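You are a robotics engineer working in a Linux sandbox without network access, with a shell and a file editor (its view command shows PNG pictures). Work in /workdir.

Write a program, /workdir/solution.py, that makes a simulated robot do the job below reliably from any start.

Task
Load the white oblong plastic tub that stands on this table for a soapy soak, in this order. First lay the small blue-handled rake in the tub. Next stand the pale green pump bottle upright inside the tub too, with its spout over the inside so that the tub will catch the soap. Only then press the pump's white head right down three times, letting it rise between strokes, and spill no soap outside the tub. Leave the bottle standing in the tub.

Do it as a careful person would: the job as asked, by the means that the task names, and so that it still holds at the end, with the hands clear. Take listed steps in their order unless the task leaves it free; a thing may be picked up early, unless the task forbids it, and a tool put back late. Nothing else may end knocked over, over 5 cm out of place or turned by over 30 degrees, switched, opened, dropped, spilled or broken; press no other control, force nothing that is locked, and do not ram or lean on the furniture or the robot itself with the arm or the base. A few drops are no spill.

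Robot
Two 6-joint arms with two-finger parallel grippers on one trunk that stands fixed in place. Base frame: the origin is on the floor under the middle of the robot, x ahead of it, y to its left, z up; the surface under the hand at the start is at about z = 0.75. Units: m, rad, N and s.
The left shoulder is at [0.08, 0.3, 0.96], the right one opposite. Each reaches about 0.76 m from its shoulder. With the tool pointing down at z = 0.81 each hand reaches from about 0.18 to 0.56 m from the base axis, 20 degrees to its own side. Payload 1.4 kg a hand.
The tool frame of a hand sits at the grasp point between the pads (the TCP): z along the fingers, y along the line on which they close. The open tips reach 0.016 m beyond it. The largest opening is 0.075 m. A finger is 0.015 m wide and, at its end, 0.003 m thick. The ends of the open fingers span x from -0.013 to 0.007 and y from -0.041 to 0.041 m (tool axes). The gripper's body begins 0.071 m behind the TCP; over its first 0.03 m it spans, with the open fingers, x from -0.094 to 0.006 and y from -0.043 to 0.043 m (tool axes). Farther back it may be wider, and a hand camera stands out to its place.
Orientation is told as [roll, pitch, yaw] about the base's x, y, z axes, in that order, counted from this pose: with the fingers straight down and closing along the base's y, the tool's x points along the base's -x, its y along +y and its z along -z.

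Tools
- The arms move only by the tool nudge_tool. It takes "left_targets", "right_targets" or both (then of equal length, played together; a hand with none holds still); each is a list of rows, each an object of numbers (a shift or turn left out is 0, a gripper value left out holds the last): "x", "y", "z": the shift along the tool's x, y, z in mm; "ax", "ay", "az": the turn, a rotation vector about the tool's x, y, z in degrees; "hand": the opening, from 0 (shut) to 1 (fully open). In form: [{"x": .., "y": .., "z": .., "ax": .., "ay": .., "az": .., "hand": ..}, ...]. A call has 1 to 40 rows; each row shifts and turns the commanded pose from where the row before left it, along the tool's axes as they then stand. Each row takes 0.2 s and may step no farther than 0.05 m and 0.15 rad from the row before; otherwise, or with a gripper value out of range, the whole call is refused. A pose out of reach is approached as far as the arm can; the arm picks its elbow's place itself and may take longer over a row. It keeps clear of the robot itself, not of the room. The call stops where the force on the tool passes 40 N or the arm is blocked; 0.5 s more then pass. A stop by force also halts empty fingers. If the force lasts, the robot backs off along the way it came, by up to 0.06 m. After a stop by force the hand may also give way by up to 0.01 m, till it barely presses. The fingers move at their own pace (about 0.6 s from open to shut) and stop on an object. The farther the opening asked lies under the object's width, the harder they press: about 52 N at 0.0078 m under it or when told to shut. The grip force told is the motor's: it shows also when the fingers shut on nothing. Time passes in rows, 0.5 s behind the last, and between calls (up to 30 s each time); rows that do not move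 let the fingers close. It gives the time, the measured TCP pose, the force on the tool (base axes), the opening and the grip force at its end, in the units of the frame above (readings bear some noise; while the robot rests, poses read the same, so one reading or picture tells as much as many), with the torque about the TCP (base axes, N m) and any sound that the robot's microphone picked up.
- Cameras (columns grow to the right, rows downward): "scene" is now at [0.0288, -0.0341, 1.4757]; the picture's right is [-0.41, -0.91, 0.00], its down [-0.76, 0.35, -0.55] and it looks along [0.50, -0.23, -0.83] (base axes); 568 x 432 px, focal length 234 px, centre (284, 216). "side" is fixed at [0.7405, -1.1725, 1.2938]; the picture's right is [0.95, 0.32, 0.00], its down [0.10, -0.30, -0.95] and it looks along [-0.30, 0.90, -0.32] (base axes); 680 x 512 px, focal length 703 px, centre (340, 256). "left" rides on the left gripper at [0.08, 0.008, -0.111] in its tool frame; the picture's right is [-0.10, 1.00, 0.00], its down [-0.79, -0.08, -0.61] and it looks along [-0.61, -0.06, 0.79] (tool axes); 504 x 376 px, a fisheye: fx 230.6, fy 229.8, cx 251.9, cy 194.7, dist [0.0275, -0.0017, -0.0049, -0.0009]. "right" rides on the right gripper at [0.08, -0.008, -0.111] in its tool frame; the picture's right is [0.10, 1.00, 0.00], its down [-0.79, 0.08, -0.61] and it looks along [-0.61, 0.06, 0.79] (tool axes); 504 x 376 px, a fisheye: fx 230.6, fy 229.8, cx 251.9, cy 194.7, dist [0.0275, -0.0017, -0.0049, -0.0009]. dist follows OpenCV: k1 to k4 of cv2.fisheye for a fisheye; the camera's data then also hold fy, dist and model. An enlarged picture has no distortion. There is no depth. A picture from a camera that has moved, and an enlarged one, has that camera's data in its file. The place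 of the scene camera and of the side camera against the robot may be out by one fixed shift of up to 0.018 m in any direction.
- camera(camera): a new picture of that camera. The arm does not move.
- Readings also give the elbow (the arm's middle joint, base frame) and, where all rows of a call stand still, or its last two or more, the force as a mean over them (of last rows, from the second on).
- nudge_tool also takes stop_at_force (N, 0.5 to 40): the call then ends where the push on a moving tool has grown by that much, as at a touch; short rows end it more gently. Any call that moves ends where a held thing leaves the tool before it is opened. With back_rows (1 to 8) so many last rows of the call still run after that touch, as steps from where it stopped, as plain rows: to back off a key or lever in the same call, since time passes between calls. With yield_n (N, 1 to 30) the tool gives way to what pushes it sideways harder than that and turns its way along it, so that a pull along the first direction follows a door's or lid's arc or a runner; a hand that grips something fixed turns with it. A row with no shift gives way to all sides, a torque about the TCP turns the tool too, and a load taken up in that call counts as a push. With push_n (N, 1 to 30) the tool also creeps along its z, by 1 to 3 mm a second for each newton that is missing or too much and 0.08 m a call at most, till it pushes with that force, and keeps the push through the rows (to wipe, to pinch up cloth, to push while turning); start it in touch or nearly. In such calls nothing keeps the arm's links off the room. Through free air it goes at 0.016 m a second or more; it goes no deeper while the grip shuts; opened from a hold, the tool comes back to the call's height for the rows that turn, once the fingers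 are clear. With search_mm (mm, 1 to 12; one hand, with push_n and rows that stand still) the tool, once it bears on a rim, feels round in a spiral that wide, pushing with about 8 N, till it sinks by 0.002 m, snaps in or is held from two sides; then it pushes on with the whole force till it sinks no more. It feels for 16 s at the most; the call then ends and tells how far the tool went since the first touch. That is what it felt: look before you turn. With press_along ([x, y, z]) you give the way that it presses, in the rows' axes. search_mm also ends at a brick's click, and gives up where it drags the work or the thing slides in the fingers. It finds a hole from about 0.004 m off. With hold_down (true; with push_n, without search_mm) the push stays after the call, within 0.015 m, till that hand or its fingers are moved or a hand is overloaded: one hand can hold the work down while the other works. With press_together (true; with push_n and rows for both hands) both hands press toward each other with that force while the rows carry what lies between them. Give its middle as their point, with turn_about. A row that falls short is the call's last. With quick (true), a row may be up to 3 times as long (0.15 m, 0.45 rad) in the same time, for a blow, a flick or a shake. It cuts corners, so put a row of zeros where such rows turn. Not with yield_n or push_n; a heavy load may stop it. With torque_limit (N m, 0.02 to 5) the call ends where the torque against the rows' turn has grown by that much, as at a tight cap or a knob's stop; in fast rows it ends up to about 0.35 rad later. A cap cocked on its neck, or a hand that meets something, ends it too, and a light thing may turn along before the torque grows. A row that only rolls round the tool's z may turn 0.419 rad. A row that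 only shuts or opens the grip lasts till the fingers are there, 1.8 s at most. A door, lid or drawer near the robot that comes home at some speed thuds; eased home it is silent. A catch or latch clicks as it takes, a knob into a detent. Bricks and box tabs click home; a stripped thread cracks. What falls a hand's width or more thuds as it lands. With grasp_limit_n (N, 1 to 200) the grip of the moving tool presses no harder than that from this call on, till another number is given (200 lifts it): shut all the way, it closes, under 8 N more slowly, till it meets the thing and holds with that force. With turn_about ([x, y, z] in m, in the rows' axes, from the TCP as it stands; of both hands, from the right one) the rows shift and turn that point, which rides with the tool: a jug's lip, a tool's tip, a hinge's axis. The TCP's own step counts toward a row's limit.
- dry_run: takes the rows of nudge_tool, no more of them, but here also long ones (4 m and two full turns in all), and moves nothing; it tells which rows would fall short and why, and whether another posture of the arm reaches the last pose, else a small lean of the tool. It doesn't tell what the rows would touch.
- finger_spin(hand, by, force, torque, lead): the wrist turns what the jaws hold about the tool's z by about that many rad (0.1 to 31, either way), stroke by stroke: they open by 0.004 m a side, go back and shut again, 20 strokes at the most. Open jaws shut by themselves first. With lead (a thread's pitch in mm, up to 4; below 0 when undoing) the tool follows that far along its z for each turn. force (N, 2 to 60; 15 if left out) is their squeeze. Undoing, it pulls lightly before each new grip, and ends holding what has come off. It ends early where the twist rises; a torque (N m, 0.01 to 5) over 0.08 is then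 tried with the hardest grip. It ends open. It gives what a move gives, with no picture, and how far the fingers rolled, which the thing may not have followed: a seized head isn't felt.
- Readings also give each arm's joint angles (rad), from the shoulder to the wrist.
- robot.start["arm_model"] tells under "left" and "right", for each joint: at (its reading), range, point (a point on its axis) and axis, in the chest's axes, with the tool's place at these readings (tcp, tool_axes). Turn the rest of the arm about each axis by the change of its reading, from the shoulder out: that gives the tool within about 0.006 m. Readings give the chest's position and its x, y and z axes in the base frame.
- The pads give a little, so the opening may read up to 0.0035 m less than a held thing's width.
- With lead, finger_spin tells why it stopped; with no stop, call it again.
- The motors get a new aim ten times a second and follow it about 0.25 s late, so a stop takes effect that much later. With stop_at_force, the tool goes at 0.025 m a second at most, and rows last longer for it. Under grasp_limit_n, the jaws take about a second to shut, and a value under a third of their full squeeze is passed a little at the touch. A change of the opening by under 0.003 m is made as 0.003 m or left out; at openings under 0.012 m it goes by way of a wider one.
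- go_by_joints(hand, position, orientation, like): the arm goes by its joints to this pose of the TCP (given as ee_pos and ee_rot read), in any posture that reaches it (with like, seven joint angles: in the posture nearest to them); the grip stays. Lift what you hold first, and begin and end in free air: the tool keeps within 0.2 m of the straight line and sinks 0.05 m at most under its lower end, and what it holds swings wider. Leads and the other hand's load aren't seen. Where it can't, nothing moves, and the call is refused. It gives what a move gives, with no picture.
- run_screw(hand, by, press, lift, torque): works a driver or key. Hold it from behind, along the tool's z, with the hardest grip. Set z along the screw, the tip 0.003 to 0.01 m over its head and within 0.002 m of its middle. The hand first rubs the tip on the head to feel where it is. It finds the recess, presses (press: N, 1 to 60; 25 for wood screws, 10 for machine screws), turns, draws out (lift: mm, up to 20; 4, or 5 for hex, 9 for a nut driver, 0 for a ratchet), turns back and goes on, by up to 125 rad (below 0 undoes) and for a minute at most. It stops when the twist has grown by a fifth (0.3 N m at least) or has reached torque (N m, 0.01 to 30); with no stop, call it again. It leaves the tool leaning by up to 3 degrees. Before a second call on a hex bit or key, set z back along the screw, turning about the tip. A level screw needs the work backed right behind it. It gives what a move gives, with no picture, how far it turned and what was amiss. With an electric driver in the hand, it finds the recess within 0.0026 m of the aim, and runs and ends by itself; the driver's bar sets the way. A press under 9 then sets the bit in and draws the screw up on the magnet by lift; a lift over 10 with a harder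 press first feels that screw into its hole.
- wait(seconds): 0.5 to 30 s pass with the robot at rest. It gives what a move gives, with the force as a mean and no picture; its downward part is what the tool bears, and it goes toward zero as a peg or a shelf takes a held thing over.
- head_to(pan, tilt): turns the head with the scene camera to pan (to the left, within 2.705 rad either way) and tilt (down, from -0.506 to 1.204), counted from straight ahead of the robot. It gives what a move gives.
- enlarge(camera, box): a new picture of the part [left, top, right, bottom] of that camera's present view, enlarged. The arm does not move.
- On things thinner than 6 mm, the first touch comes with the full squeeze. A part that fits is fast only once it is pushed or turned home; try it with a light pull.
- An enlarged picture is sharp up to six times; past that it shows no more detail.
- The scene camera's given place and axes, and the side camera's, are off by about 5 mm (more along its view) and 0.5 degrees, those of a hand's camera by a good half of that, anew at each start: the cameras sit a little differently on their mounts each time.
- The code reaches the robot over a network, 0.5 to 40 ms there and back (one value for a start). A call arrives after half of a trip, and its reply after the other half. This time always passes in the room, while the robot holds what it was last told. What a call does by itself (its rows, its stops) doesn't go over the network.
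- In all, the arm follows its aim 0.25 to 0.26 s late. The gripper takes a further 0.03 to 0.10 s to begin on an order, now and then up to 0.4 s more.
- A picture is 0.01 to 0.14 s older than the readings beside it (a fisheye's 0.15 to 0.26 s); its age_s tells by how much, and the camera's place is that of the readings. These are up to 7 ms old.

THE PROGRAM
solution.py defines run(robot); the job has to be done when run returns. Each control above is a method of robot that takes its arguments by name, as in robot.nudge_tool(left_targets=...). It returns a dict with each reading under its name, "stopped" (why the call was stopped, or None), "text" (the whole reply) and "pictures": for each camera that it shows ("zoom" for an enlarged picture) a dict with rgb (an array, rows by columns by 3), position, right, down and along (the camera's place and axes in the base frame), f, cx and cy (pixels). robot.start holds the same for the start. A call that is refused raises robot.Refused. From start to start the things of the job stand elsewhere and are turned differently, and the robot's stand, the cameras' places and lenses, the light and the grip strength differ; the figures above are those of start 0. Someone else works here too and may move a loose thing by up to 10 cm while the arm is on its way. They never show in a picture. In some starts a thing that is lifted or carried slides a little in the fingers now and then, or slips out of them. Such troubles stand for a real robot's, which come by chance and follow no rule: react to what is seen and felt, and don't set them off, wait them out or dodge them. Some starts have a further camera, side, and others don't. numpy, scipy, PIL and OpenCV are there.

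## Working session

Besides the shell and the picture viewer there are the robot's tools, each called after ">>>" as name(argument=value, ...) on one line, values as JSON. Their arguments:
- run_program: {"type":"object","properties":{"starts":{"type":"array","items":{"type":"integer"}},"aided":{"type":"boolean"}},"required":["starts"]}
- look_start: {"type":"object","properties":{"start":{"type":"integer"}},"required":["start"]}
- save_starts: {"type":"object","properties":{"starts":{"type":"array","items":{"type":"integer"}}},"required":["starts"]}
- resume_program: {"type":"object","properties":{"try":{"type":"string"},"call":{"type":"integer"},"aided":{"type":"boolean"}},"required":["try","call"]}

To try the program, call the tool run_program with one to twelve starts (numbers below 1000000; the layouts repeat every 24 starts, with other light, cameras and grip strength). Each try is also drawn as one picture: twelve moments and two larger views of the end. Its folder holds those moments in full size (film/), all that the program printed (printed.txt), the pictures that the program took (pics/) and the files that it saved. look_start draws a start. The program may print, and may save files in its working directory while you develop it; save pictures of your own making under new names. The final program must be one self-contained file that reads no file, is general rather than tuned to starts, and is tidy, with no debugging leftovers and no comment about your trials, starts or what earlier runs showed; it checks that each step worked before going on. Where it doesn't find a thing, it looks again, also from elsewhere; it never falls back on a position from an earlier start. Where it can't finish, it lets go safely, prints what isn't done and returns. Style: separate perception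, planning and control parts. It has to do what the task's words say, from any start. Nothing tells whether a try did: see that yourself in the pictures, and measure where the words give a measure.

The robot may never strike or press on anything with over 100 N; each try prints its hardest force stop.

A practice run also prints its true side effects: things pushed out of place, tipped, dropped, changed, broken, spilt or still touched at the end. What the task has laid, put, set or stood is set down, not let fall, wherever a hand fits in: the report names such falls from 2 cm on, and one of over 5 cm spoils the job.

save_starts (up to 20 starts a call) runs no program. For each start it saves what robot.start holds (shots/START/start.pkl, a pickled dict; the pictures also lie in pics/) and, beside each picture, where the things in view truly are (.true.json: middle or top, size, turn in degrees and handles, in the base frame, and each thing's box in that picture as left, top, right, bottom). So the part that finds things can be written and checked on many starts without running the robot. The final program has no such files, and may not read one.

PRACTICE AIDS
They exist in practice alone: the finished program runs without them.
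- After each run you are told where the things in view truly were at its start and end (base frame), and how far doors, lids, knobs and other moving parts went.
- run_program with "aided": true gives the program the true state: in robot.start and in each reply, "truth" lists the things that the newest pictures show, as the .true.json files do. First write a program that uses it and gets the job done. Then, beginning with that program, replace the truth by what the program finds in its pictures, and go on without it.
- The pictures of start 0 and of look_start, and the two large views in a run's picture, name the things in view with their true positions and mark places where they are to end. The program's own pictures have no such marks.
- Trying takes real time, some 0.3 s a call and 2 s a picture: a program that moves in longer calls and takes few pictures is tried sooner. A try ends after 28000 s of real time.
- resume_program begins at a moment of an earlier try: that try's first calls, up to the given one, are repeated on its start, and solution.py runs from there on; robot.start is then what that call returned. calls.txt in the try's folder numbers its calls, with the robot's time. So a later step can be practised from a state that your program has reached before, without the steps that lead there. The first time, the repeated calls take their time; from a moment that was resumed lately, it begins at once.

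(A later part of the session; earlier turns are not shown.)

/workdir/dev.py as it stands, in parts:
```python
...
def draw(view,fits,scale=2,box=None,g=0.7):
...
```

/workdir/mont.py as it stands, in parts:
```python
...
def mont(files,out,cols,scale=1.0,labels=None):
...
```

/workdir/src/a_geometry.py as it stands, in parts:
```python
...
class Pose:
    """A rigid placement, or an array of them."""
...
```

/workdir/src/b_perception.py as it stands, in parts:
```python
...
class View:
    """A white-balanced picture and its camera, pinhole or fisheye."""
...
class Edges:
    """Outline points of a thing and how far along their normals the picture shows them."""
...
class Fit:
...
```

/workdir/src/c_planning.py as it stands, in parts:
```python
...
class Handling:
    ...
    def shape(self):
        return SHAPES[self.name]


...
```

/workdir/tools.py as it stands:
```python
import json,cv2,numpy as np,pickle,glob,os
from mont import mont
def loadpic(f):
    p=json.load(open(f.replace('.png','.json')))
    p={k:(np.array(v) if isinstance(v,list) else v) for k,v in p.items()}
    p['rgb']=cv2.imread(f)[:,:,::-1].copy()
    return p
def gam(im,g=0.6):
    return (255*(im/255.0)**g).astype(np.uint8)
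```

```bash
cd /workdir; cat > nt.sh <<'E'
#!/bin/bash
# compact notes: truth lines only when changed
awk '/truth/{k=$4 $5; v=$0; sub(/^[^]]*\] +/,"",v); if(last[k]==v) next; last[k]=v} /  error/{next} {gsub(/np.int64/,""); print}' "$1/notes.txt" | cut -c1-${2:-190}
E
chmod +x nt.sh; ./nt.sh runs/007_start0 | sed -n 1,62p; echo; ./nt.sh runs/007_start3 | sed -n 1,36p; echo;  ./nt.sh runs/007_start2 | grep -B8 -A6 UPSET
```

```text
[3 3.5]       truth g rake [0.431, 0.147, 0.757] 34.0 0 [0.75, 0.764]
[3 3.5]       truth bottle [0.492, -0.005, 0.813] -69.0 0 [0.75, 0.877]
[3 3.5]       truth ng tub [0.48, -0.223, 0.787] -36.0 0 [0.75, 0.825]
[9 12.2] parked [1.9 1.3 4.8]
[10 14.9] parked [0.9 0.2 4.8]
[16 14.9] survey {'tub': '(0.4762,-0.2370,0.7500 y143.6 t0.0)', 'bottle': '(0.4895,-0.0187,0.7500 y-159.4 t0.0)', 'rake': '(0.4099,0.1209,0.7500 y33.7 t0.0)'}
[16 14.9] plan rake 1.413772385123655 1 4 (-0.0055,0.0000,0.0189 y180.0 t160.0)
[19 26.5] look right True ((237), 289)
[19 26.5]   refit rake (0.4102,0.1213,0.7500 y34.2 t0.0) 0.96 84 [0.4 0.4 0. ]
[22 29.5] look right True ((188), 216)
[22 29.5]   refit rake (0.4101,0.1214,0.7500 y34.3 t0.0) 0.94 79 [-0.1  0.1  0. ]
[26 34.7] at grasp (-0.0012,0.0006,-0.0009 y-0.1 t0.2)
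[27 35.8] gap 0.0168
[30 38.2]       truth g rake [0.43, 0.153, 0.802] 34.0 1 [0.794, 0.81]
[30 38.2] look right True ((253), 291)
[30 38.2]   held (0.4129,0.1318,0.7946 y34.2 t1.6) 1.0 33 [ 4.3  5.2 -4.5  0.  -0.8 -0.2]
[31 45.9] place (0.4955,-0.2512,0.7540 y-24.4 t0.0) 0.095
[32 45.9]       truth g rake [0.505, -0.241, 0.863] -24.0 1 [0.854, 0.871]
[32 45.9] look right True ((208), 226)
[32 45.9]   held (0.4866,-0.2472,0.8530 y-24.5 t1.0) 1.0 34 [ 0.7 -0.8 -0.2  0.  -0.1 -0.2]
[32 45.9]   refit tub (0.4772,-0.2375,0.7500 y143.5 t0.0) 0.89 91 [ 1.  -0.5  0. ]
[35 49.1]       truth g rake [0.517, -0.243, 0.79] -24.0 0 [0.783, 0.798]
[35 49.1] look right True ((118), 128)
[35 49.1]   held (0.4993,-0.2481,0.7815 y-24.7 t1.0) 1.0 34 [-0.1 -0.  -0.2  0.   0.2  0. ]
[35 49.1] low (0.4993,-0.2481,0.7815 y-24.7 t1.0) [1.6 1.  0.9]
[36 52.0] down (0.4910,-0.2496,0.7528 y-24.6 t1.1) [-1.7  1.   3.8]
[39 55.2]       truth g rake [0.509, -0.245, 0.761] -24.0 0 [0.754, 0.768]
[39 55.2] look right True ((193), 212)
[39 55.2]   refit rake (0.4876,-0.2507,0.7540 y-23.7 t0.0) 1.0 86 [-8.8  1.   0. ]
[40 59.4] parked [ 0.3 -2.  -3.9]
[46 59.4] survey {'tub': '(0.4760,-0.2370,0.7500 y143.6 t0.0)', 'bottle': '(0.4896,-0.0189,0.7500 y-159.4 t0.0)', 'rake': '(0.4871,-0.2506,0.7540 y-24.1 t0.0)'}
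[46 59.4] plan bottle 1.73978203633339 1 27 (0.0043,-0.0008,0.1267 y-10.0 t152.0)
[49 67.8] look right True ((264), 300)
[49 67.8]   refit bottle (0.4895,-0.0184,0.7500 y-158.2 t0.0) 0.97 107 [-0.1  0.4  0. ]
[52 70.7] look right True ((240), 274)
[52 70.7]   refit bottle (0.4897,-0.0185,0.7500 y-159.3 t0.0) 0.96 104 [ 0.2 -0.1  0. ]
[54 74.0] at grasp (-0.0009,0.0009,-0.0008 y0.0 t0.2)
[55 75.7] gap 0.0312
[57 77.2]       truth bottle [0.48, -0.006, 0.816] -67.0 1 [0.752, 0.88]
[57 77.2] look right True ((194), 215)
[57 77.2]   held (0.4777,-0.0200,0.8068 y-159.7 t9.6) 0.31 93 [13.8 -3.2 19.1 -0.6 -9.7 -0.4]
[58 82.3] place (0.4260,-0.1835,0.7540 y-72.4 t0.0) 0.095
[59 82.3]       truth g rake [0.498, -0.305, 0.761] 2.0 0 [0.754, 0.768]
[59 82.3]       truth bottle [0.428, -0.172, 0.86] 20.0 9 [0.792, 0.927]
[59 82.3]       truth ng tub [0.462, -0.299, 0.787] -10.0 0 [0.75, 0.825]
[59 82.3] look right True ((52), 61)
[59 82.3]   held (0.4249,-0.1913,0.8542 y-71.0 t7.7) 0.34 93 [ 3.8 -1.1  2.3 -0.3 -7.4  1. ]
[59 82.3]   refit tub (0.4730,-0.2377,0.7500 y139.0 t0.0) 0.34 80 [-3.  -0.8  0. ]
[59 82.3] UPSET the tub is not where it was
[60 82.3] look right True ((67), 80)
[63 89.2] parked [ 1.2 -0.1 -5.6]
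[64 89.2]       truth bottle [0.254, -0.472, 0.881] -123.0 18 [0.809, 0.952]
[64 89.2]       truth ng tub [0.462, -0.3, 0.787] -10.0 0 [0.75, 0.825]
[67 89.2] not found bottle
[68 89.2] survey {'tub': '(0.4587,-0.3138,0.7500 y169.8 t0.0)', 'bottle': '(0.4897,-0.0185,0.7500 y-159.3 t0.0)', 'rake': '(0.4743,-0.3208,0.7540 y1.9 t0.0)'}
[68 89.2] plan bottle 3.0721069693785408 1 27 (0.0043,-0.0008,0.1267 y-10.0 t152.0)
[69 92.5] SOUND ['heard: thud']
[71 97.2]       truth bottle [0.201, -0.51, 0.046] -51.0 73 [0.0, 0.091]
[71 97.2] look right True ((444), 472)
[71 97.2]   refit bottle (0.4897,-0.0185,0.7500 y-159.3 t0.0) 0.0 110 [0. 0. 0.]
[71 97.2] UPSET the bottle is not where it was
[72 97.2] look right True ((439), 463)

[3 3.5]       truth g rake [0.399, 0.31, 0.757] 151.0 0 [0.75, 0.764]
[3 3.5]       truth bottle [0.451, 0.112, 0.813] -172.0 0 [0.75, 0.877]
[3 3.5]       truth ng tub [0.437, -0.144, 0.787] -22.0 0 [0.75, 0.825]
[9 12.0] parked [ 0.2 -0.8  4.2]
[10 14.7] parked [0.2 0.1 3.6]
[16 14.7] survey {'tub': '(0.4308,-0.1430,0.7500 y158.2 t0.0)', 'bottle': '(0.4442,0.1140,0.7500 y97.9 t0.0)', 'rake': '(0.4077,0.3005,0.7500 y151.3 t0.0)'}
[16 14.7] plan rake 2.0291688297044503 0 13 (0.0103,-0.0000,0.0183 y-0.0 t140.0)
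[19 24.5] look left True ((232), 265)
[19 24.5]   refit rake (0.4122,0.2982,0.7500 y151.2 t0.0) 0.85 75 [ 4.6 -2.4  0. ]
[22 27.4] look left True ((193), 220)
[22 27.4]   refit rake (0.4143,0.2966,0.7500 y150.9 t0.0) 0.83 66 [ 2.  -1.5  0. ]
[24 30.8] at grasp (0.0007,-0.0005,0.0008 y0.1 t0.1)
[25 31.9] gap 0.0166
[27 33.2]       truth g rake [0.396, 0.31, 0.792] 151.0 0 [0.784, 0.799]
[27 33.2] look left True ((187), 223)
[27 33.2]   held (0.4085,0.2980,0.7858 y150.6 t5.6) 0.6 20 [ 3.1 -0.5  1.1  0.  -5.1 -0.3]
[29 43.2] place (0.4927,-0.1821,0.7540 y146.2 t0.0) 0.095
[30 43.2]       truth g rake [0.484, -0.162, 0.852] 146.0 5 [0.839, 0.864]
[30 43.2] look left False ((187), 223)
[30 43.2]   held (0.4923,-0.1839,0.8557 y146.2 t0.8) 0.64 19 [ 0.7 -0.1 -0.  -0.1 -0.1 -0.4]
[30 43.2]   refit tub (0.4481,-0.1612,0.7500 y160.2 t0.0) 0.43 95 [ 17.3 -18.3   0. ]
[30 43.2] UPSET the tub is not where it was
[31 43.2] look left False ((187), 223)
[34 51.9] parked [ 2.2  1.4 -0.6]
[35 51.9]       truth g rake [0.28, 0.504, 0.978] -135.0 30 [0.942, 1.015]
[39 51.9] not found rake
[39 51.9] survey {'tub': '(0.4308,-0.1430,0.7500 y158.2 t0.0)', 'bottle': '(0.4442,0.1140,0.7500 y98.0 t0.0)', 'rake': '(0.4143,0.2966,0.7500 y150.9 t0.0)'}
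[39 51.9] plan rake 2.029136789979773 0 13 (0.0103,-0.0000,0.0183 y-0.0 t140.0)
[40 57.7] SOUND ['heard: thud, thud']
[42 61.6]       truth g rake [-0.056, 0.437, 0.006] 4.0 179 [-0.002, 0.013]
[42 61.6] look left True ((229), 259)
[42 61.6]   refit rake (0.4143,0.2966,0.7500 y150.9 t0.0) 0.0 77 [0. 0. 0.]
[42 61.6] UPSET the rake is not where it was
[43 61.6] look left True ((233), 264)
[46 67.5] parked [-0.3 -1.7  1. ]
[51 67.5] not found rake

[109 149.1] look right True ((253), 305)
[112 152.1] look right True ((260), 315)
[112 152.1]   refit bottle (0.4297,-0.2875,0.7540 y65.8 t0.0) 0.54 102 [-1.7  0.1  0. ]
[113 155.9] press 14.0 [ -1.6  -0.1 -10.7] [-0.1  0.6  0.1] [ 2.8 -0.2 17. ]
[114 157.2] press 19.0 [ -1.9   0.6 -11.2] [ 0.   0.5 -0.2] [-1.1 -0.6 19.6]
[115 157.2] look right True ((255), 312)
[118 160.3] look right True ((261), 318)
[118 160.3]   refit bottle (0.4325,-0.2874,0.7540 y65.1 t0.0) 0.47 105 [2.8 0.1 0. ]
[118 160.3] UPSET the bottle is not where it was
[119 160.3] look right True ((265), 314)
[123 166.9] parked [-1.   0.5 -0.5]
[129 166.9] survey {'tub': '(0.4748,-0.2182,0.7500 y63.3 t0.0)', 'bottle': '(0.4300,-0.2870,0.7540 y63.9 t0.0)', 'rake': '(0.4798,-0.1993,0.7540 y63.2 t0.0)'}
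[132 172.7] look right True ((266), 308)
[132 172.7]   refit bottle (0.4303,-0.2873,0.7540 y67.8 t0.0) 0.58 102 [ 0.4 -0.3  0. ]
[135 175.2] look right True ((267), 315)
```

```bash
cd /workdir; cat > fits.py <<'E'
from dev import *
import sys
def load(run): return pickle.load(open(f'runs/{run}/log.pkl','rb'))
def view_of(l):
    v=View.__new__(View);vars(v).update(l['view']);v.pose=Pose(*l['cam']);v.rgb=l['rgb'].astype(np.float32)+0.5;v.grey=v.rgb.mean(2);v.usable=l['usable'].astype(np.float32);return v
def fit_of(l): return None if l['pose'] is None else Fit(Pose(*l['pose']),Edges(**l['edges']))
if __name__=='__main__':
    ims=[];lab=[]
    for a in sys.argv[1:]:
        run,ns=a.split(':');L=load(run)
        for n in map(int,ns.split(',')):
            ls=[l for l in L if l['kind']=='fit' and l['n']==n]
            ims.append(draw(view_of(ls[0]),[fit_of(l) for l in ls],1.5 if ls[0]['rgb'].shape[1]<520 else 756/ls[0]['rgb'].shape[1]));lab.append(f'{run} {n}')
    mont(ims,'v/a.png',2 if len(ims)<5 else 3,1 if len(ims)<5 else 0.7,lab)
E
python fits.py 007_start0:52,57,59 007_start2:118 007_start3:22,30; python - <<'E'
import pickle
L=pickle.load(open('/workdir/runs/007_start0/log.pkl','rb'))
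for l in L:
    if l['kind']=='call' and 53<=l['n']<=58 and l['control']=='nudge_tool':
        r=l['reply'];print(l['n'],r['time_s'],r['right_ee_pos'],r['right_wrist_force'],r['right_finger_gap'],r['right_finger_force'],r['stopped'])
print([l for l in L if l['kind']=='call' and l['n']==56][0]['reply']['text'][:900])
E
```

```text
53 73.1 [0.4856, -0.0037, 0.8808] [-5.0, -3.4, -1.7] 0.0749 0.1 None
54 74.0 [0.4897, -0.002, 0.88] [-4.8, -2.7, -0.2] 0.0749 0.0 None
55 75.7 [0.4912, -0.0029, 0.8802] [-3.6, -3.3, -1.0] 0.0312 52.4 None
56 77.2 [0.4924, -0.0019, 0.9193] [-1.4, -1.0, -0.1] 0.029 51.7 None
58 82.3 [0.4303, -0.1751, 0.9601] [-5.4, -0.2, -4.9] 0.0288 51.8 None
time_s: 77.2
left_ee_pos: [0.2808, 0.5212, 0.983]
left_ee_rot: [0.0, -0.206, 0.796]
left_wrist_force: [-1.6, -0.2, 0.4]
left_torque: [-0.04, -0.03, -0.03]
left_finger_gap: 0.0749
left_finger_force: 0.0
left_joint angles: [-0.785, 0.131, 0.0, 1.658, 1.147, 1.573, 0.009]
left_elbow: [0.0989, 0.3391, 1.2222]
right_ee_pos: [0.4924, -0.0019, 0.9193]
right_ee_rot: [0.016, -0.499, 0.175]
right_wrist_force: [-1.4, -1.0, -0.1]
right_torque: [0.08, -0.12, 0.0]
right_finger_gap: 0.029
right_finger_force: 51.7
right_joint angles: [0.634, 0.759, 0.0, 1.047, 0.873, 1.77, 0.408]
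right_elbow: [0.2228, -0.1801, 1.1509]
right joints allow a turn about the tool's z of: [1.571, -2.443]
chest position: [0.0, -0.0001, 0.96]
chest axes: [[1.0, 0.0, -0.0001], [0.0, 1.0, 0.0], [0.0001, 0.0, 1.0]]
head pan, tilt: [0.002, 1.049]
```

View /workdir/v/a.png

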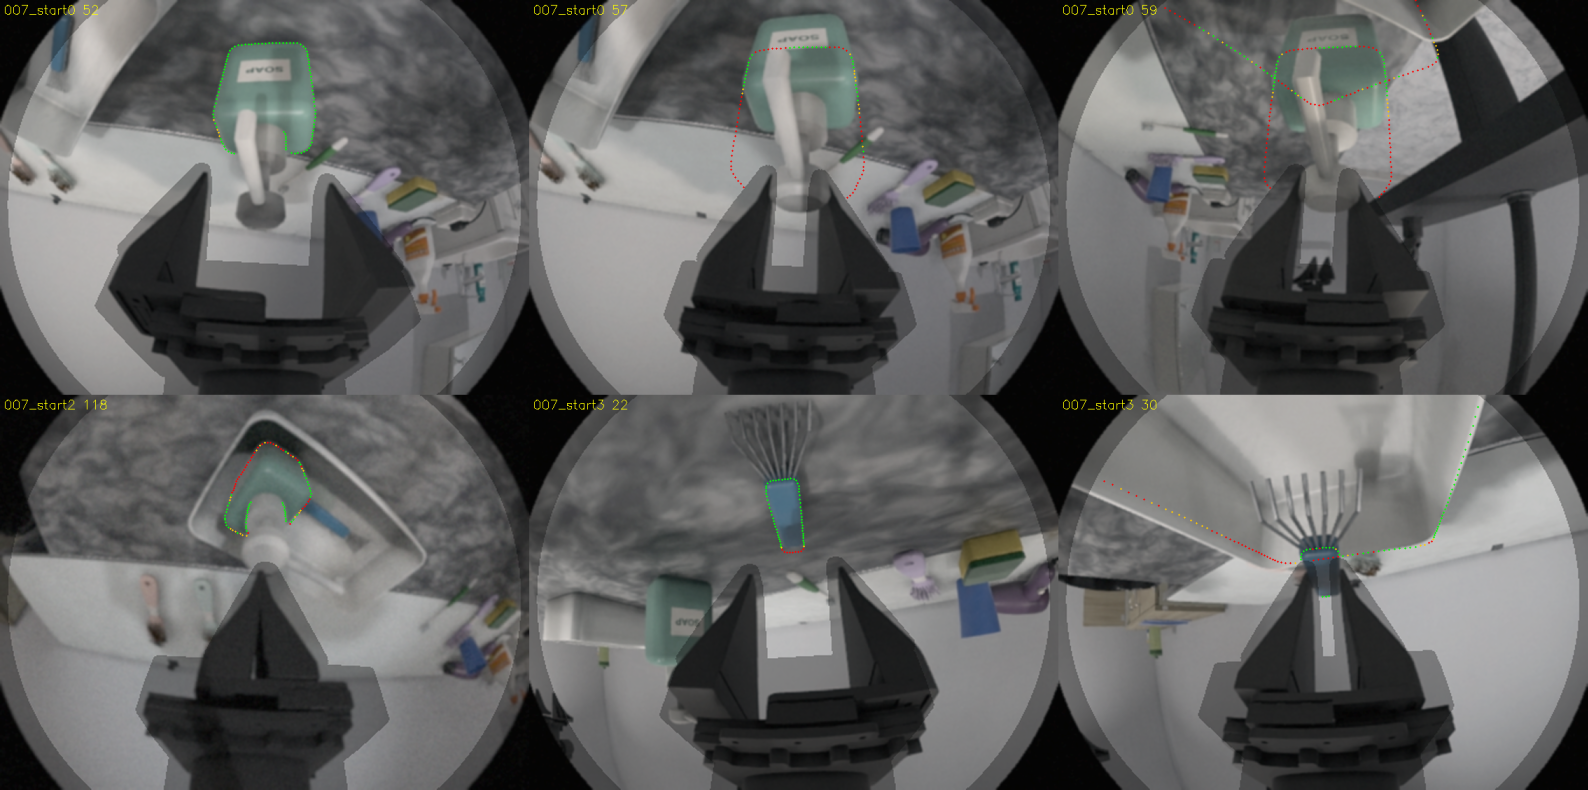

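```bash
cd /workdir; for s in 2 4 6 7; do echo == $s; ./nt.sh runs/007_start$s 150 | grep -E "plan|held|gap|down|press|False|STOP|SOUND|at grasp"; done; ls runs/007_start0; head -5 runs/007_start0/calls.txt | cut -c1-200
```

```text
== 2
[16 14.8] plan rake 2.2008022206763966 0 9 (0.0000,0.0000,0.0175 y-0.0 t180.0)
[24 31.2] at grasp (-0.0004,-0.0002,-0.0013 y-0.0 t0.2)
[25 32.5] gap 0.0168
[27 34.0]   held (0.4539,0.1784,0.7785 y-179.3 t1.6) 1.0 36 [-1.1  0.  -3.9 -0.  -0.8 -0.2]
[29 41.2]   held (0.3438,0.0346,0.7905 y80.9 t1.1) 1.0 37 [-0.4  1.2 -2.   0.  -0.2  0.5]
[32 43.5]   held (0.3478,0.0308,0.7755 y80.4 t0.6) 0.97 38 [-0.   0.4  0.5  0.   0.3 -0. ]
[33 45.9] down (0.3418,0.0328,0.7464 y80.3 t1.0) [ 0.5 -0.1  3. ]
[43 55.2] plan rake 0.2007458917708811 1 3 (-0.0028,0.0000,0.0185 y180.0 t170.0)
[51 72.8] at grasp (-0.0005,-0.0011,-0.0018 y0.1 t0.3)
[52 73.9] gap 0.0171
[55 76.3]   held (0.3455,0.0385,0.7841 y79.2 t0.8) 1.0 36 [ 3.2 -2.4 -3.6  0.1 -1.1 -0.4]
[57 82.1]   held (0.4806,-0.1921,0.8563 y64.0 t1.7) 1.0 36 [ 1.7  0.5 -2.8  0.  -0.9  0.5]
[60 85.3]   held (0.4893,-0.1910,0.7773 y63.0 t1.0) 1.0 36 [ 0.4 -0.1 -1.  -0.1 -0.1 -0. ]
[61 87.7] down (0.4802,-0.1937,0.7498 y62.9 t1.5) [3.  1.4 3.2]
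[71 96.5] plan bottle 0.5778391975084897 1 3 (-0.0043,0.0008,0.1267 y170.0 t152.0)
[79 111.2] at grasp (0.0000,0.0002,0.0001 y-0.0 t0.0)
[80 112.5] gap 0.0311
[83 114.9]   held (0.4538,0.0399,0.7858 y75.6 t0.7) 0.93 96 [ 0.8 -0.3 -0.1  0.4 -0.5  0.2]
[85 120.4]   held (0.4365,-0.2829,0.8474 y61.2 t1.4) 0.98 102 [-0.2 -0.7 -5.3 -0.1  0.7 -1.4]
[88 123.6]   held (0.4423,-0.2866,0.7748 y63.2 t0.4) 0.9 101 [ 1.   0.5 -0.1  0.2 -0.4 -0.2]
[89 126.7] down (0.4292,-0.2880,0.7540 y63.5 t2.2) [ 1.  -1.8  6.9]
[107 147.7] press 14.0 [ -1.7   1.3 -10.1] [-0.   0.4 -0.2] [ 2.9  0.5 17.1]
[108 149.1] press 19.0 [ -2.1   1.5 -11. ] [-0.1  0.3 -0.2] [ 0.1 -1.  21.7]
[113 155.9] press 14.0 [ -1.6  -0.1 -10.7] [-0.1  0.6  0.1] [ 2.8 -0.2 17. ]
[114 157.2] press 19.0 [ -1.9   0.6 -11.2] [ 0.   0.5 -0.2] [-1.1 -0.6 19.6]
[136 178.7] press 14.0 [ -1.5   0.6 -10.3] [-0.1  0.6 -0.1] [ 2.7 -0.2 17.9]
[137 180.0] press 19.0 [ -1.5   0.8 -11. ] [ 0.   0.6 -0.1] [-1.6 -0.5 20.8]
== 4
[16 15.3] plan rake 2.2177918203646345 0 2 (0.0000,0.0000,0.0175 y180.0 t180.0)
[24 31.5] at grasp (-0.0011,-0.0002,-0.0005 y-0.0 t0.3)
[25 32.9] gap 0.0168
[27 34.2]   held (0.3361,0.2490,0.7814 y5.9 t0.6) 1.0 38 [ 1.   0.2 -3.3 -0.  -0.2  0.2]
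[29 39.2]   held (0.3543,-0.0012,0.7935 y-59.4 t1.8) 1.0 40 [ 0.6 -1.  -2.1 -0.  -2.2 -0.1]
[32 41.6]   held (0.3496,-0.0005,0.7756 y-60.0 t0.4) 1.0 39 [ 0.2  0.  -0.2 -0.   0.3 -0.2]
[33 44.1] down (0.3479,0.0008,0.7465 y-60.0 t0.4) [ 1.1 -0.6  3.4]
[43 52.8] plan rake 0.21779182036463463 1 2 (0.0000,0.0000,0.0175 y180.0 t180.0)
[51 70.4] at grasp (0.0001,0.0005,-0.0008 y-0.2 t0.2)
[52 71.7] gap 0.0171
[55 74.2]   held (0.3475,0.0010,0.7851 y-59.0 t1.2) 1.0 37 [ 1.2 -1.2 -4.   0.  -1.2  1.1]
[57 79.4]   held (0.4598,-0.2162,0.8517 y2.6 t7.1) 1.0 38 [ 0.3  0.3 -1.9 -0.  -1.7 -0.3]
[60 82.9]   held (0.4585,-0.2161,0.7796 y2.1 t1.1) 1.0 38 [ 0.  -0.1  0.1 -0.   0.1 -0.3]
[61 85.4] down (0.4586,-0.2160,0.7504 y2.1 t1.2) [-0.6  0.   2.9]
[71 93.3] plan bottle 0.9631496539109912 1 9 (-0.0041,0.0000,0.1261 y180.0 t145.0)
[79 108.6] at grasp (0.0004,0.0002,0.0003 y0.0 t0.1)
[80 110.0] gap 0.0313
[83 112.4]   held (0.4667,0.0422,0.7871 y82.6 t0.7) 0.98 103 [ 0.9  0.1 -1.2  0.3 -0.7  0.7]
[85 117.5]   held (0.3594,-0.2089,0.8517 y3.5 t2.2) 0.99 104 [ 0.3 -1.  -1.1  0.   0.  -0.1]
[88 120.8]   held (0.3721,-0.2209,0.7753 y3.3 t10.2) 0.65 104 [ 14.9  -0.4   0.6  -0.3 -10.8   1. ]
[89 124.0] down (0.3540,-0.2223,0.7582 y2.4 t0.6) [-1.1 -0.3  8.6]
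[106 143.1] press 14.0 [ -1.4   1.4 -10.5] [-0.1  0.4 -0.2] [ 1.9  1.  17.9]
[107 144.2] press 19.0 [ -1.4   1.6 -10.6] [-0.4  0.5 -0.1] [-2.2 -0.2 19.5]
[112 150.8] press 14.0 [ -2.5   0.8 -10.5] [-0.2  0.5 -0. ] [-1.9 -0.9 15.2]
[113 152.0] press 19.0 [ -2.5   1.  -10.6] [-0.2  0.8  0. ] [-1.4 -0.1 20.8]
[118 158.4] press 14.0 [ -1.9   0.7 -10.2] [ 0.   0.7 -0.1] [ 0.2 -0.9 16.2]
[119 159.5] press 19.0 [ -1.8   0.2 -10.5] [-0.1  0.5  0. ] [ 0.6  0.5 22.1]
== 6
[16 14.8] plan rake 2.2060160565949536 0 2 (0.0000,0.0000,0.0175 y180.0 t180.0)
[24 29.6] at grasp (0.0001,0.0009,0.0004 y-0.0 t0.1)
[25 30.7] gap 0.017
[27 32.0]   held (0.4628,0.2836,0.7811 y67.2 t0.8) 1.0 38 [ 0.1  0.  -1.7 -0.  -0.4 -0. ]
[29 38.5]   held (0.3899,-0.0302,0.7923 y39.9 t1.2) 1.0 37 [ 0.5  0.5 -1.2 -0.  -0.9 -0.1]
[32 40.9]   held (0.3943,-0.0330,0.7771 y40.0 t1.1) 1.0 37 [ 0.1  0.1  0.2 -0.  -0.1  0. ]
[33 43.6] down (0.3915,-0.0271,0.7466 y40.1 t1.0) [-1.9 -0.1  4. ]
[43 52.7] plan rake 0.1867577342715991 1 3 (-0.0028,0.0000,0.0185 y180.0 t170.0)
[51 68.5] at grasp (0.0001,-0.0004,0.0004 y0.0 t0.2)
[52 69.8] gap 0.017
[55 72.3]   held (0.3916,-0.0269,0.7876 y39.8 t1.6) 1.0 33 [ 2.4  0.9 -2.3  0.  -1.4 -0.3]
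[57 76.4]   held (0.4967,-0.1293,0.8561 y47.3 t2.0) 1.0 33 [ 0.8  0.2 -0.9  0.   0.3  0.4]
[60 79.6]   held (0.4998,-0.1353,0.7825 y47.3 t0.9) 1.0 34 [ 0.1 -0.2 -0.1  0.1 -0.7 -0. ]
[61 82.2] down (0.4933,-0.1342,0.7516 y46.5 t0.5) [-2.7 -0.8  4.2]
[71 90.4] plan bottle 2.7622197398863166 0 12 (-0.0046,-0.0008,0.1273 y-170.0 t160.0)
[80 105.7] at grasp (-0.0004,0.0007,0.0009 y-0.2 t0.5)
[81 107.2] gap 0.0314
[84 109.7]   held (0.4732,0.1459,0.7885 y-91.8 t0.1) 0.98 89 [ 0.5  0.5  0.1  0.  -0.1 -0.7]
[86 113.5]   held (0.3906,-0.0005,0.7892 y0.2 t1.7) 0.99 87 [ 1.   0.2  0.7 -0.3 -0.4  0.6]
[89 116.0]   held (0.3941,0.0008,0.7681 y-0.1 t0.6) 0.99 87 [ 0.6  0.2  0.4 -0.   0.  -0.3]
[90 119.2] down (0.3852,0.0071,0.7484 y-0.2 t1.9) [ 3.1 -2.1  6.9]
[100 127.9] plan bottle 0.44663623354871906 1 7 (-0.0047,0.0000,0.1273 y180.0 t160.0)
[108 143.0] at grasp (0.0008,0.0001,0.0004 y0.1 t0.2)
[109 144.3] gap 0.0314
[112 146.8]   held (0.3846,0.0044,0.7883 y-0.7 t0.2) 1.0 89 [-0.6  0.1  0.1  0.  -0.1  0.4]
[114 150.9]   held (0.4114,-0.1763,0.8477 y35.7 t1.9) 0.99 89 [0.2 1.  0.1 0.3 0.  0.3]
[117 154.1]   held (0.4083,-0.1759,0.7753 y34.3 t0.9) 0.98 89 [ 0.9  0.4 -0.9  0.5 -0.5 -0.2]
[118 157.0] down (0.3946,-0.1821,0.7526 y34.4 t2.2) [-3.1 -2.2  5.8]
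[134 175.5] press 14.0 [ -1.7   0.  -14.8] [-0.5  1.1  0.2] [-1.3 -1.  12.4]
[135 176.8] press 19.0 [ -1.8   0.  -15.3] [-0.6  1.1  0.2] [-0.1 -0.1 18.3]
[140 183.8] press 14.0 [ -3.   -0.7 -14.7] [-0.3  1.3 -0. ] [-2.5 -1.2 12.6]
[141 185.1] press 19.0 [ -3.   -0.9 -15.2] [-0.2  1.5  0.1] [-0.1  0.5 19.3]
[146 192.0] press 14.0 [ -2.1  -0.2 -14.9] [-0.3  1.2 -0. ] [-2.1 -0.4 13.1]
[147 193.4] press 19.0 [ -2.4   0.3 -15.4] [-0.5  1.4 -0.1] [-0.8 -1.  17.9]
== 7
[16 14.7] plan rake 2.7979208843924637 0 2 (0.0000,0.0000,0.0175 y180.0 t180.0)
[24 29.9] at grasp (-0.0003,-0.0008,0.0002 y-0.1 t0.2)
[25 31.0] gap 0.017
[27 32.5]   held (0.3898,0.2450,0.7836 y-49.2 t0.5) 1.0 36 [ 0.2  0.  -1.8  0.  -0.3  0.1]
[29 36.3]   held (0.3690,0.1144,0.7878 y-79.7 t1.9) 1.0 37 [ 1.  -0.2 -2.3  0.1 -1.8  0.2]
[32 38.5]   held (0.3728,0.1179,0.7751 y-80.0 t0.2) 1.0 37 [0.1 0.2 0.1 0.  0.7 0.1]
[33 41.0] down (0.3694,0.1176,0.7461 y-80.0 t0.6) [ 0.4 -1.1  2. ]
[43 49.8] plan rake 0.6673149439331527 1 12 (0.0080,-0.0000,0.0189 y-0.0 t150.0)
[52 67.4] at grasp (0.0012,0.0015,0.0012 y0.0 t0.2)
[53 68.7] gap 0.0169
[56 71.2]   held (0.3635,0.1277,0.7884 y-79.8 t4.2) 0.84 23 [-1.1 -1.5 -0.5  0.1 -4.3 -0.4]
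[58 77.7]   held (0.5769,-0.1583,0.8568 y-171.6 t2.5) 0.84 23 [-0.8 -0.9 -1.1  0.   0.1  0. ]
[61 80.8] look right False ((24), 40)
[61 80.8]   held (0.5773,-0.1658,0.7839 y-171.8 t1.7) 0.92 25 [-0.5 -0.6  0.2  0.1  0.7  0.5]
[62 83.9] down (0.5606,-0.1690,0.7503 y-172.0 t2.5) [-4.2 -1.   7. ]
[72 92.3] plan bottle 3.0817381421626187 0 36 (0.0046,0.0008,0.1273 y10.0 t160.0)
[80 106.7] at grasp (-0.0003,-0.0012,-0.0001 y0.1 t0.0)
[81 108.0] gap 0.0314
[84 110.6]   held (0.4886,0.0460,0.7852 y120.3 t1.4) 0.99 87 [-0.6 -0.1 -0.7 -0.3  0.1  0.2]
[86 114.1]   held (0.3906,0.0930,0.7888 y60.3 t1.6) 1.0 87 [-0.1 -1.  -0.1 -0.1  0.2  0.3]
[89 116.4]   held (0.3952,0.0904,0.7724 y60.0 t0.0) 1.0 87 [ 0.3  0.1 -0.3 -0.  -0.1 -0. ]
[90 119.2] down (0.3878,0.0966,0.7513 y59.9 t1.5) [ 3.6 -0.3  9. ]
[100 129.0] plan bottle 0.4373894324865091 1 7 (-0.0047,0.0000,0.1273 y180.0 t160.0)
[110 146.0] at grasp (-0.0018,-0.0009,-0.0020 y0.0 t0.2)
[111 147.3] gap 0.0314
[115 150.9]   held (0.3848,0.0999,0.7862 y60.1 t0.7) 1.0 93 [ 0.2 -0.3 -0.3  0.1 -0.2  0.6]
[117 156.2]   held (0.4088,-0.1871,0.8415 y8.1 t3.3) 1.0 93 [ 1.2  0.4 -0.1 -0.1 -0.5 -0.2]
[120 159.4]   held (0.4245,-0.1876,0.7705 y7.5 t10.5) 0.76 93 [11.  -0.8  0.2 -0.4 -7.6 -0.1]
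[121 162.4] down (0.4120,-0.1900,0.7522 y7.5 t2.9) [-5.  -1.   7.2]
[139 184.2] press 14.0 [ -5.2  -3.3 -18.8] [ 0.5 -2.9  0.1] [ 1.9  0.8 17.8]
[140 185.5] press 19.0 [ -5.3  -3.5 -19.8] [ 0.4 -2.8 -0.1] [-3.9 -0.4 20.7]
[147 194.4] press 14.0 [ -5.6  -1.3 -18.5] [ 0.2 -3.2 -0.1] [ 1.1 -0.2 16.9]
[148 195.7] press 19.0 [ -5.2  -2.  -19.2] [ 0.1 -2.5 -0. ] [ 0.1  0.1 21.5]
[154 204.0] press 14.0 [ -6.   -1.2 -18.4] [ 0.2 -3.  -0.3] [-1.5  0.4 16.3]
[155 205.3] press 19.0 [ -5.6  -2.2 -19.4] [ 0.2 -2.7 -0.2] [-2.7 -0.7 21.6]
calls.txt
film
film.png
log.pkl
notes.txt
pics
printed.txt
solution.py
1 1.4 s nudge_tool
2 3.5 s nudge_tool
3 3.5 s camera
4 5.0 s nudge_tool
5 7.1 s nudge_tool
```

```bash
cd /workdir; ./nt.sh runs/007_start4 150 | sed -n '/^\[84 /,/^\[93 /p' | head -20; ./nt.sh runs/007_start7 150 | sed -n '/^\[116 /,/^\[149 /p' | grep -v look; python fits.py 007_start4:85,88 007_start7:120,138 007_start6:117,133
```

```text
[84 117.5] place (0.3605,-0.2190,0.7540 y2.6 t0.0) 0.095
[85 117.5]       truth bottle [0.356, -0.2, 0.915] 93.0 3 [0.85, 0.981]
[85 117.5] look right True ((206), 216)
[85 117.5]   held (0.3594,-0.2089,0.8517 y3.5 t2.2) 0.99 104 [ 0.3 -1.  -1.1  0.   0.  -0.1]
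[85 117.5]   refit tub (0.4448,-0.2158,0.7500 y2.4 t0.0) 0.59 137 [ 0.4 -0.6  0. ]
[88 120.8]       truth bottle [0.354, -0.21, 0.839] 92.0 1 [0.775, 0.903]
[88 120.8] look right True ((276), 290)
[88 120.8]   held (0.3721,-0.2209,0.7753 y3.3 t10.2) 0.65 104 [ 14.9  -0.4   0.6  -0.3 -10.8   1. ]
[88 120.8] low (0.3721,-0.2209,0.7753 y3.3 t10.2) [ 0.7  0.  -1.6]
[89 124.0] down (0.3540,-0.2223,0.7582 y2.4 t0.6) [-1.1 -0.3  8.6]
[92 127.0]       truth g rake [0.472, -0.202, 0.761] 2.0 0 [0.754, 0.768]
[92 127.0]       truth bottle [0.338, -0.209, 0.817] 90.0 0 [0.754, 0.881]
[92 127.0]       truth ng tub [0.44, -0.203, 0.787] -178.0 0 [0.75, 0.825]
[92 127.0] look right True ((337), 359)
[92 127.0]   refit bottle (0.3422,-0.2211,0.7540 y-0.4 t0.0) 1.0 72 [-18.7  -1.8   0. ]
[93 130.7] parked [-0.2  1.5 -0.1]
[116 156.2] place (0.4158,-0.1852,0.7540 y7.5 t0.0) 0.095
[117 156.2]       truth bottle [0.4, -0.202, 0.906] 98.0 3 [0.842, 0.971]
[117 156.2]   held (0.4088,-0.1871,0.8415 y8.1 t3.3) 1.0 93 [ 1.2  0.4 -0.1 -0.1 -0.5 -0.2]
[117 156.2]   refit tub (0.4994,-0.1747,0.7500 y7.4 t0.0) 0.74 128 [ 0.3 -0.5  0. ]
[120 159.4]       truth bottle [0.404, -0.203, 0.834] 97.0 2 [0.77, 0.899]
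[120 159.4]   held (0.4245,-0.1876,0.7705 y7.5 t10.5) 0.76 93 [11.  -0.8  0.2 -0.4 -7.6 -0.1]
[120 159.4] low (0.4245,-0.1876,0.7705 y7.5 t10.5) [-0.8 -0.1 -2. ]
[121 162.4] down (0.4120,-0.1900,0.7522 y7.5 t2.9) [-5.  -1.   7.2]
[124 166.2]       truth bottle [0.395, -0.206, 0.817] 97.0 0 [0.754, 0.881]
[124 166.2]   refit bottle (0.3987,-0.1923,0.7540 y6.9 t0.0) 0.97 75 [-17.4  -6.7   0. ]
[125 170.3] parked [ -9.6  -5.1 -18.6]
[131 170.3] survey {'tub': '(0.4991,-0.1742,0.7500 y7.5 t0.0)', 'bottle': '(0.3987,-0.1919,0.7540 y8.2 t0.0)', 'rake': '(0.5519,-0.1708,0.7540 y-173.1
[134 176.8]   refit bottle (0.3987,-0.1925,0.7540 y7.2 t0.0) 0.98 80 [ 0.  -0.6  0. ]
[138 180.2]   refit bottle (0.3990,-0.1921,0.7540 y5.2 t0.0) 0.98 82 [0.3 0.4 0. ]
[139 184.2] press 14.0 [ -5.2  -3.3 -18.8] [ 0.5 -2.9  0.1] [ 1.9  0.8 17.8]
[140 185.5] press 19.0 [ -5.3  -3.5 -19.8] [ 0.4 -2.8 -0.1] [-3.9 -0.4 20.7]
[141 185.5]       truth pump 0.013
[146 190.6]   refit bottle (0.3991,-0.1923,0.7540 y6.2 t0.0) 0.94 82 [ 0.2 -0.2  0. ]
[147 194.4] press 14.0 [ -5.6  -1.3 -18.5] [ 0.2 -3.2 -0.1] [ 1.1 -0.2 16.9]
[148 195.7] press 19.0 [ -5.2  -2.  -19.2] [ 0.1 -2.5 -0. ] [ 0.1  0.1 21.5]
[149 195.7]       truth ng tub [0.495, -0.188, 0.787] 8.0 0 [0.75, 0.825]
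```

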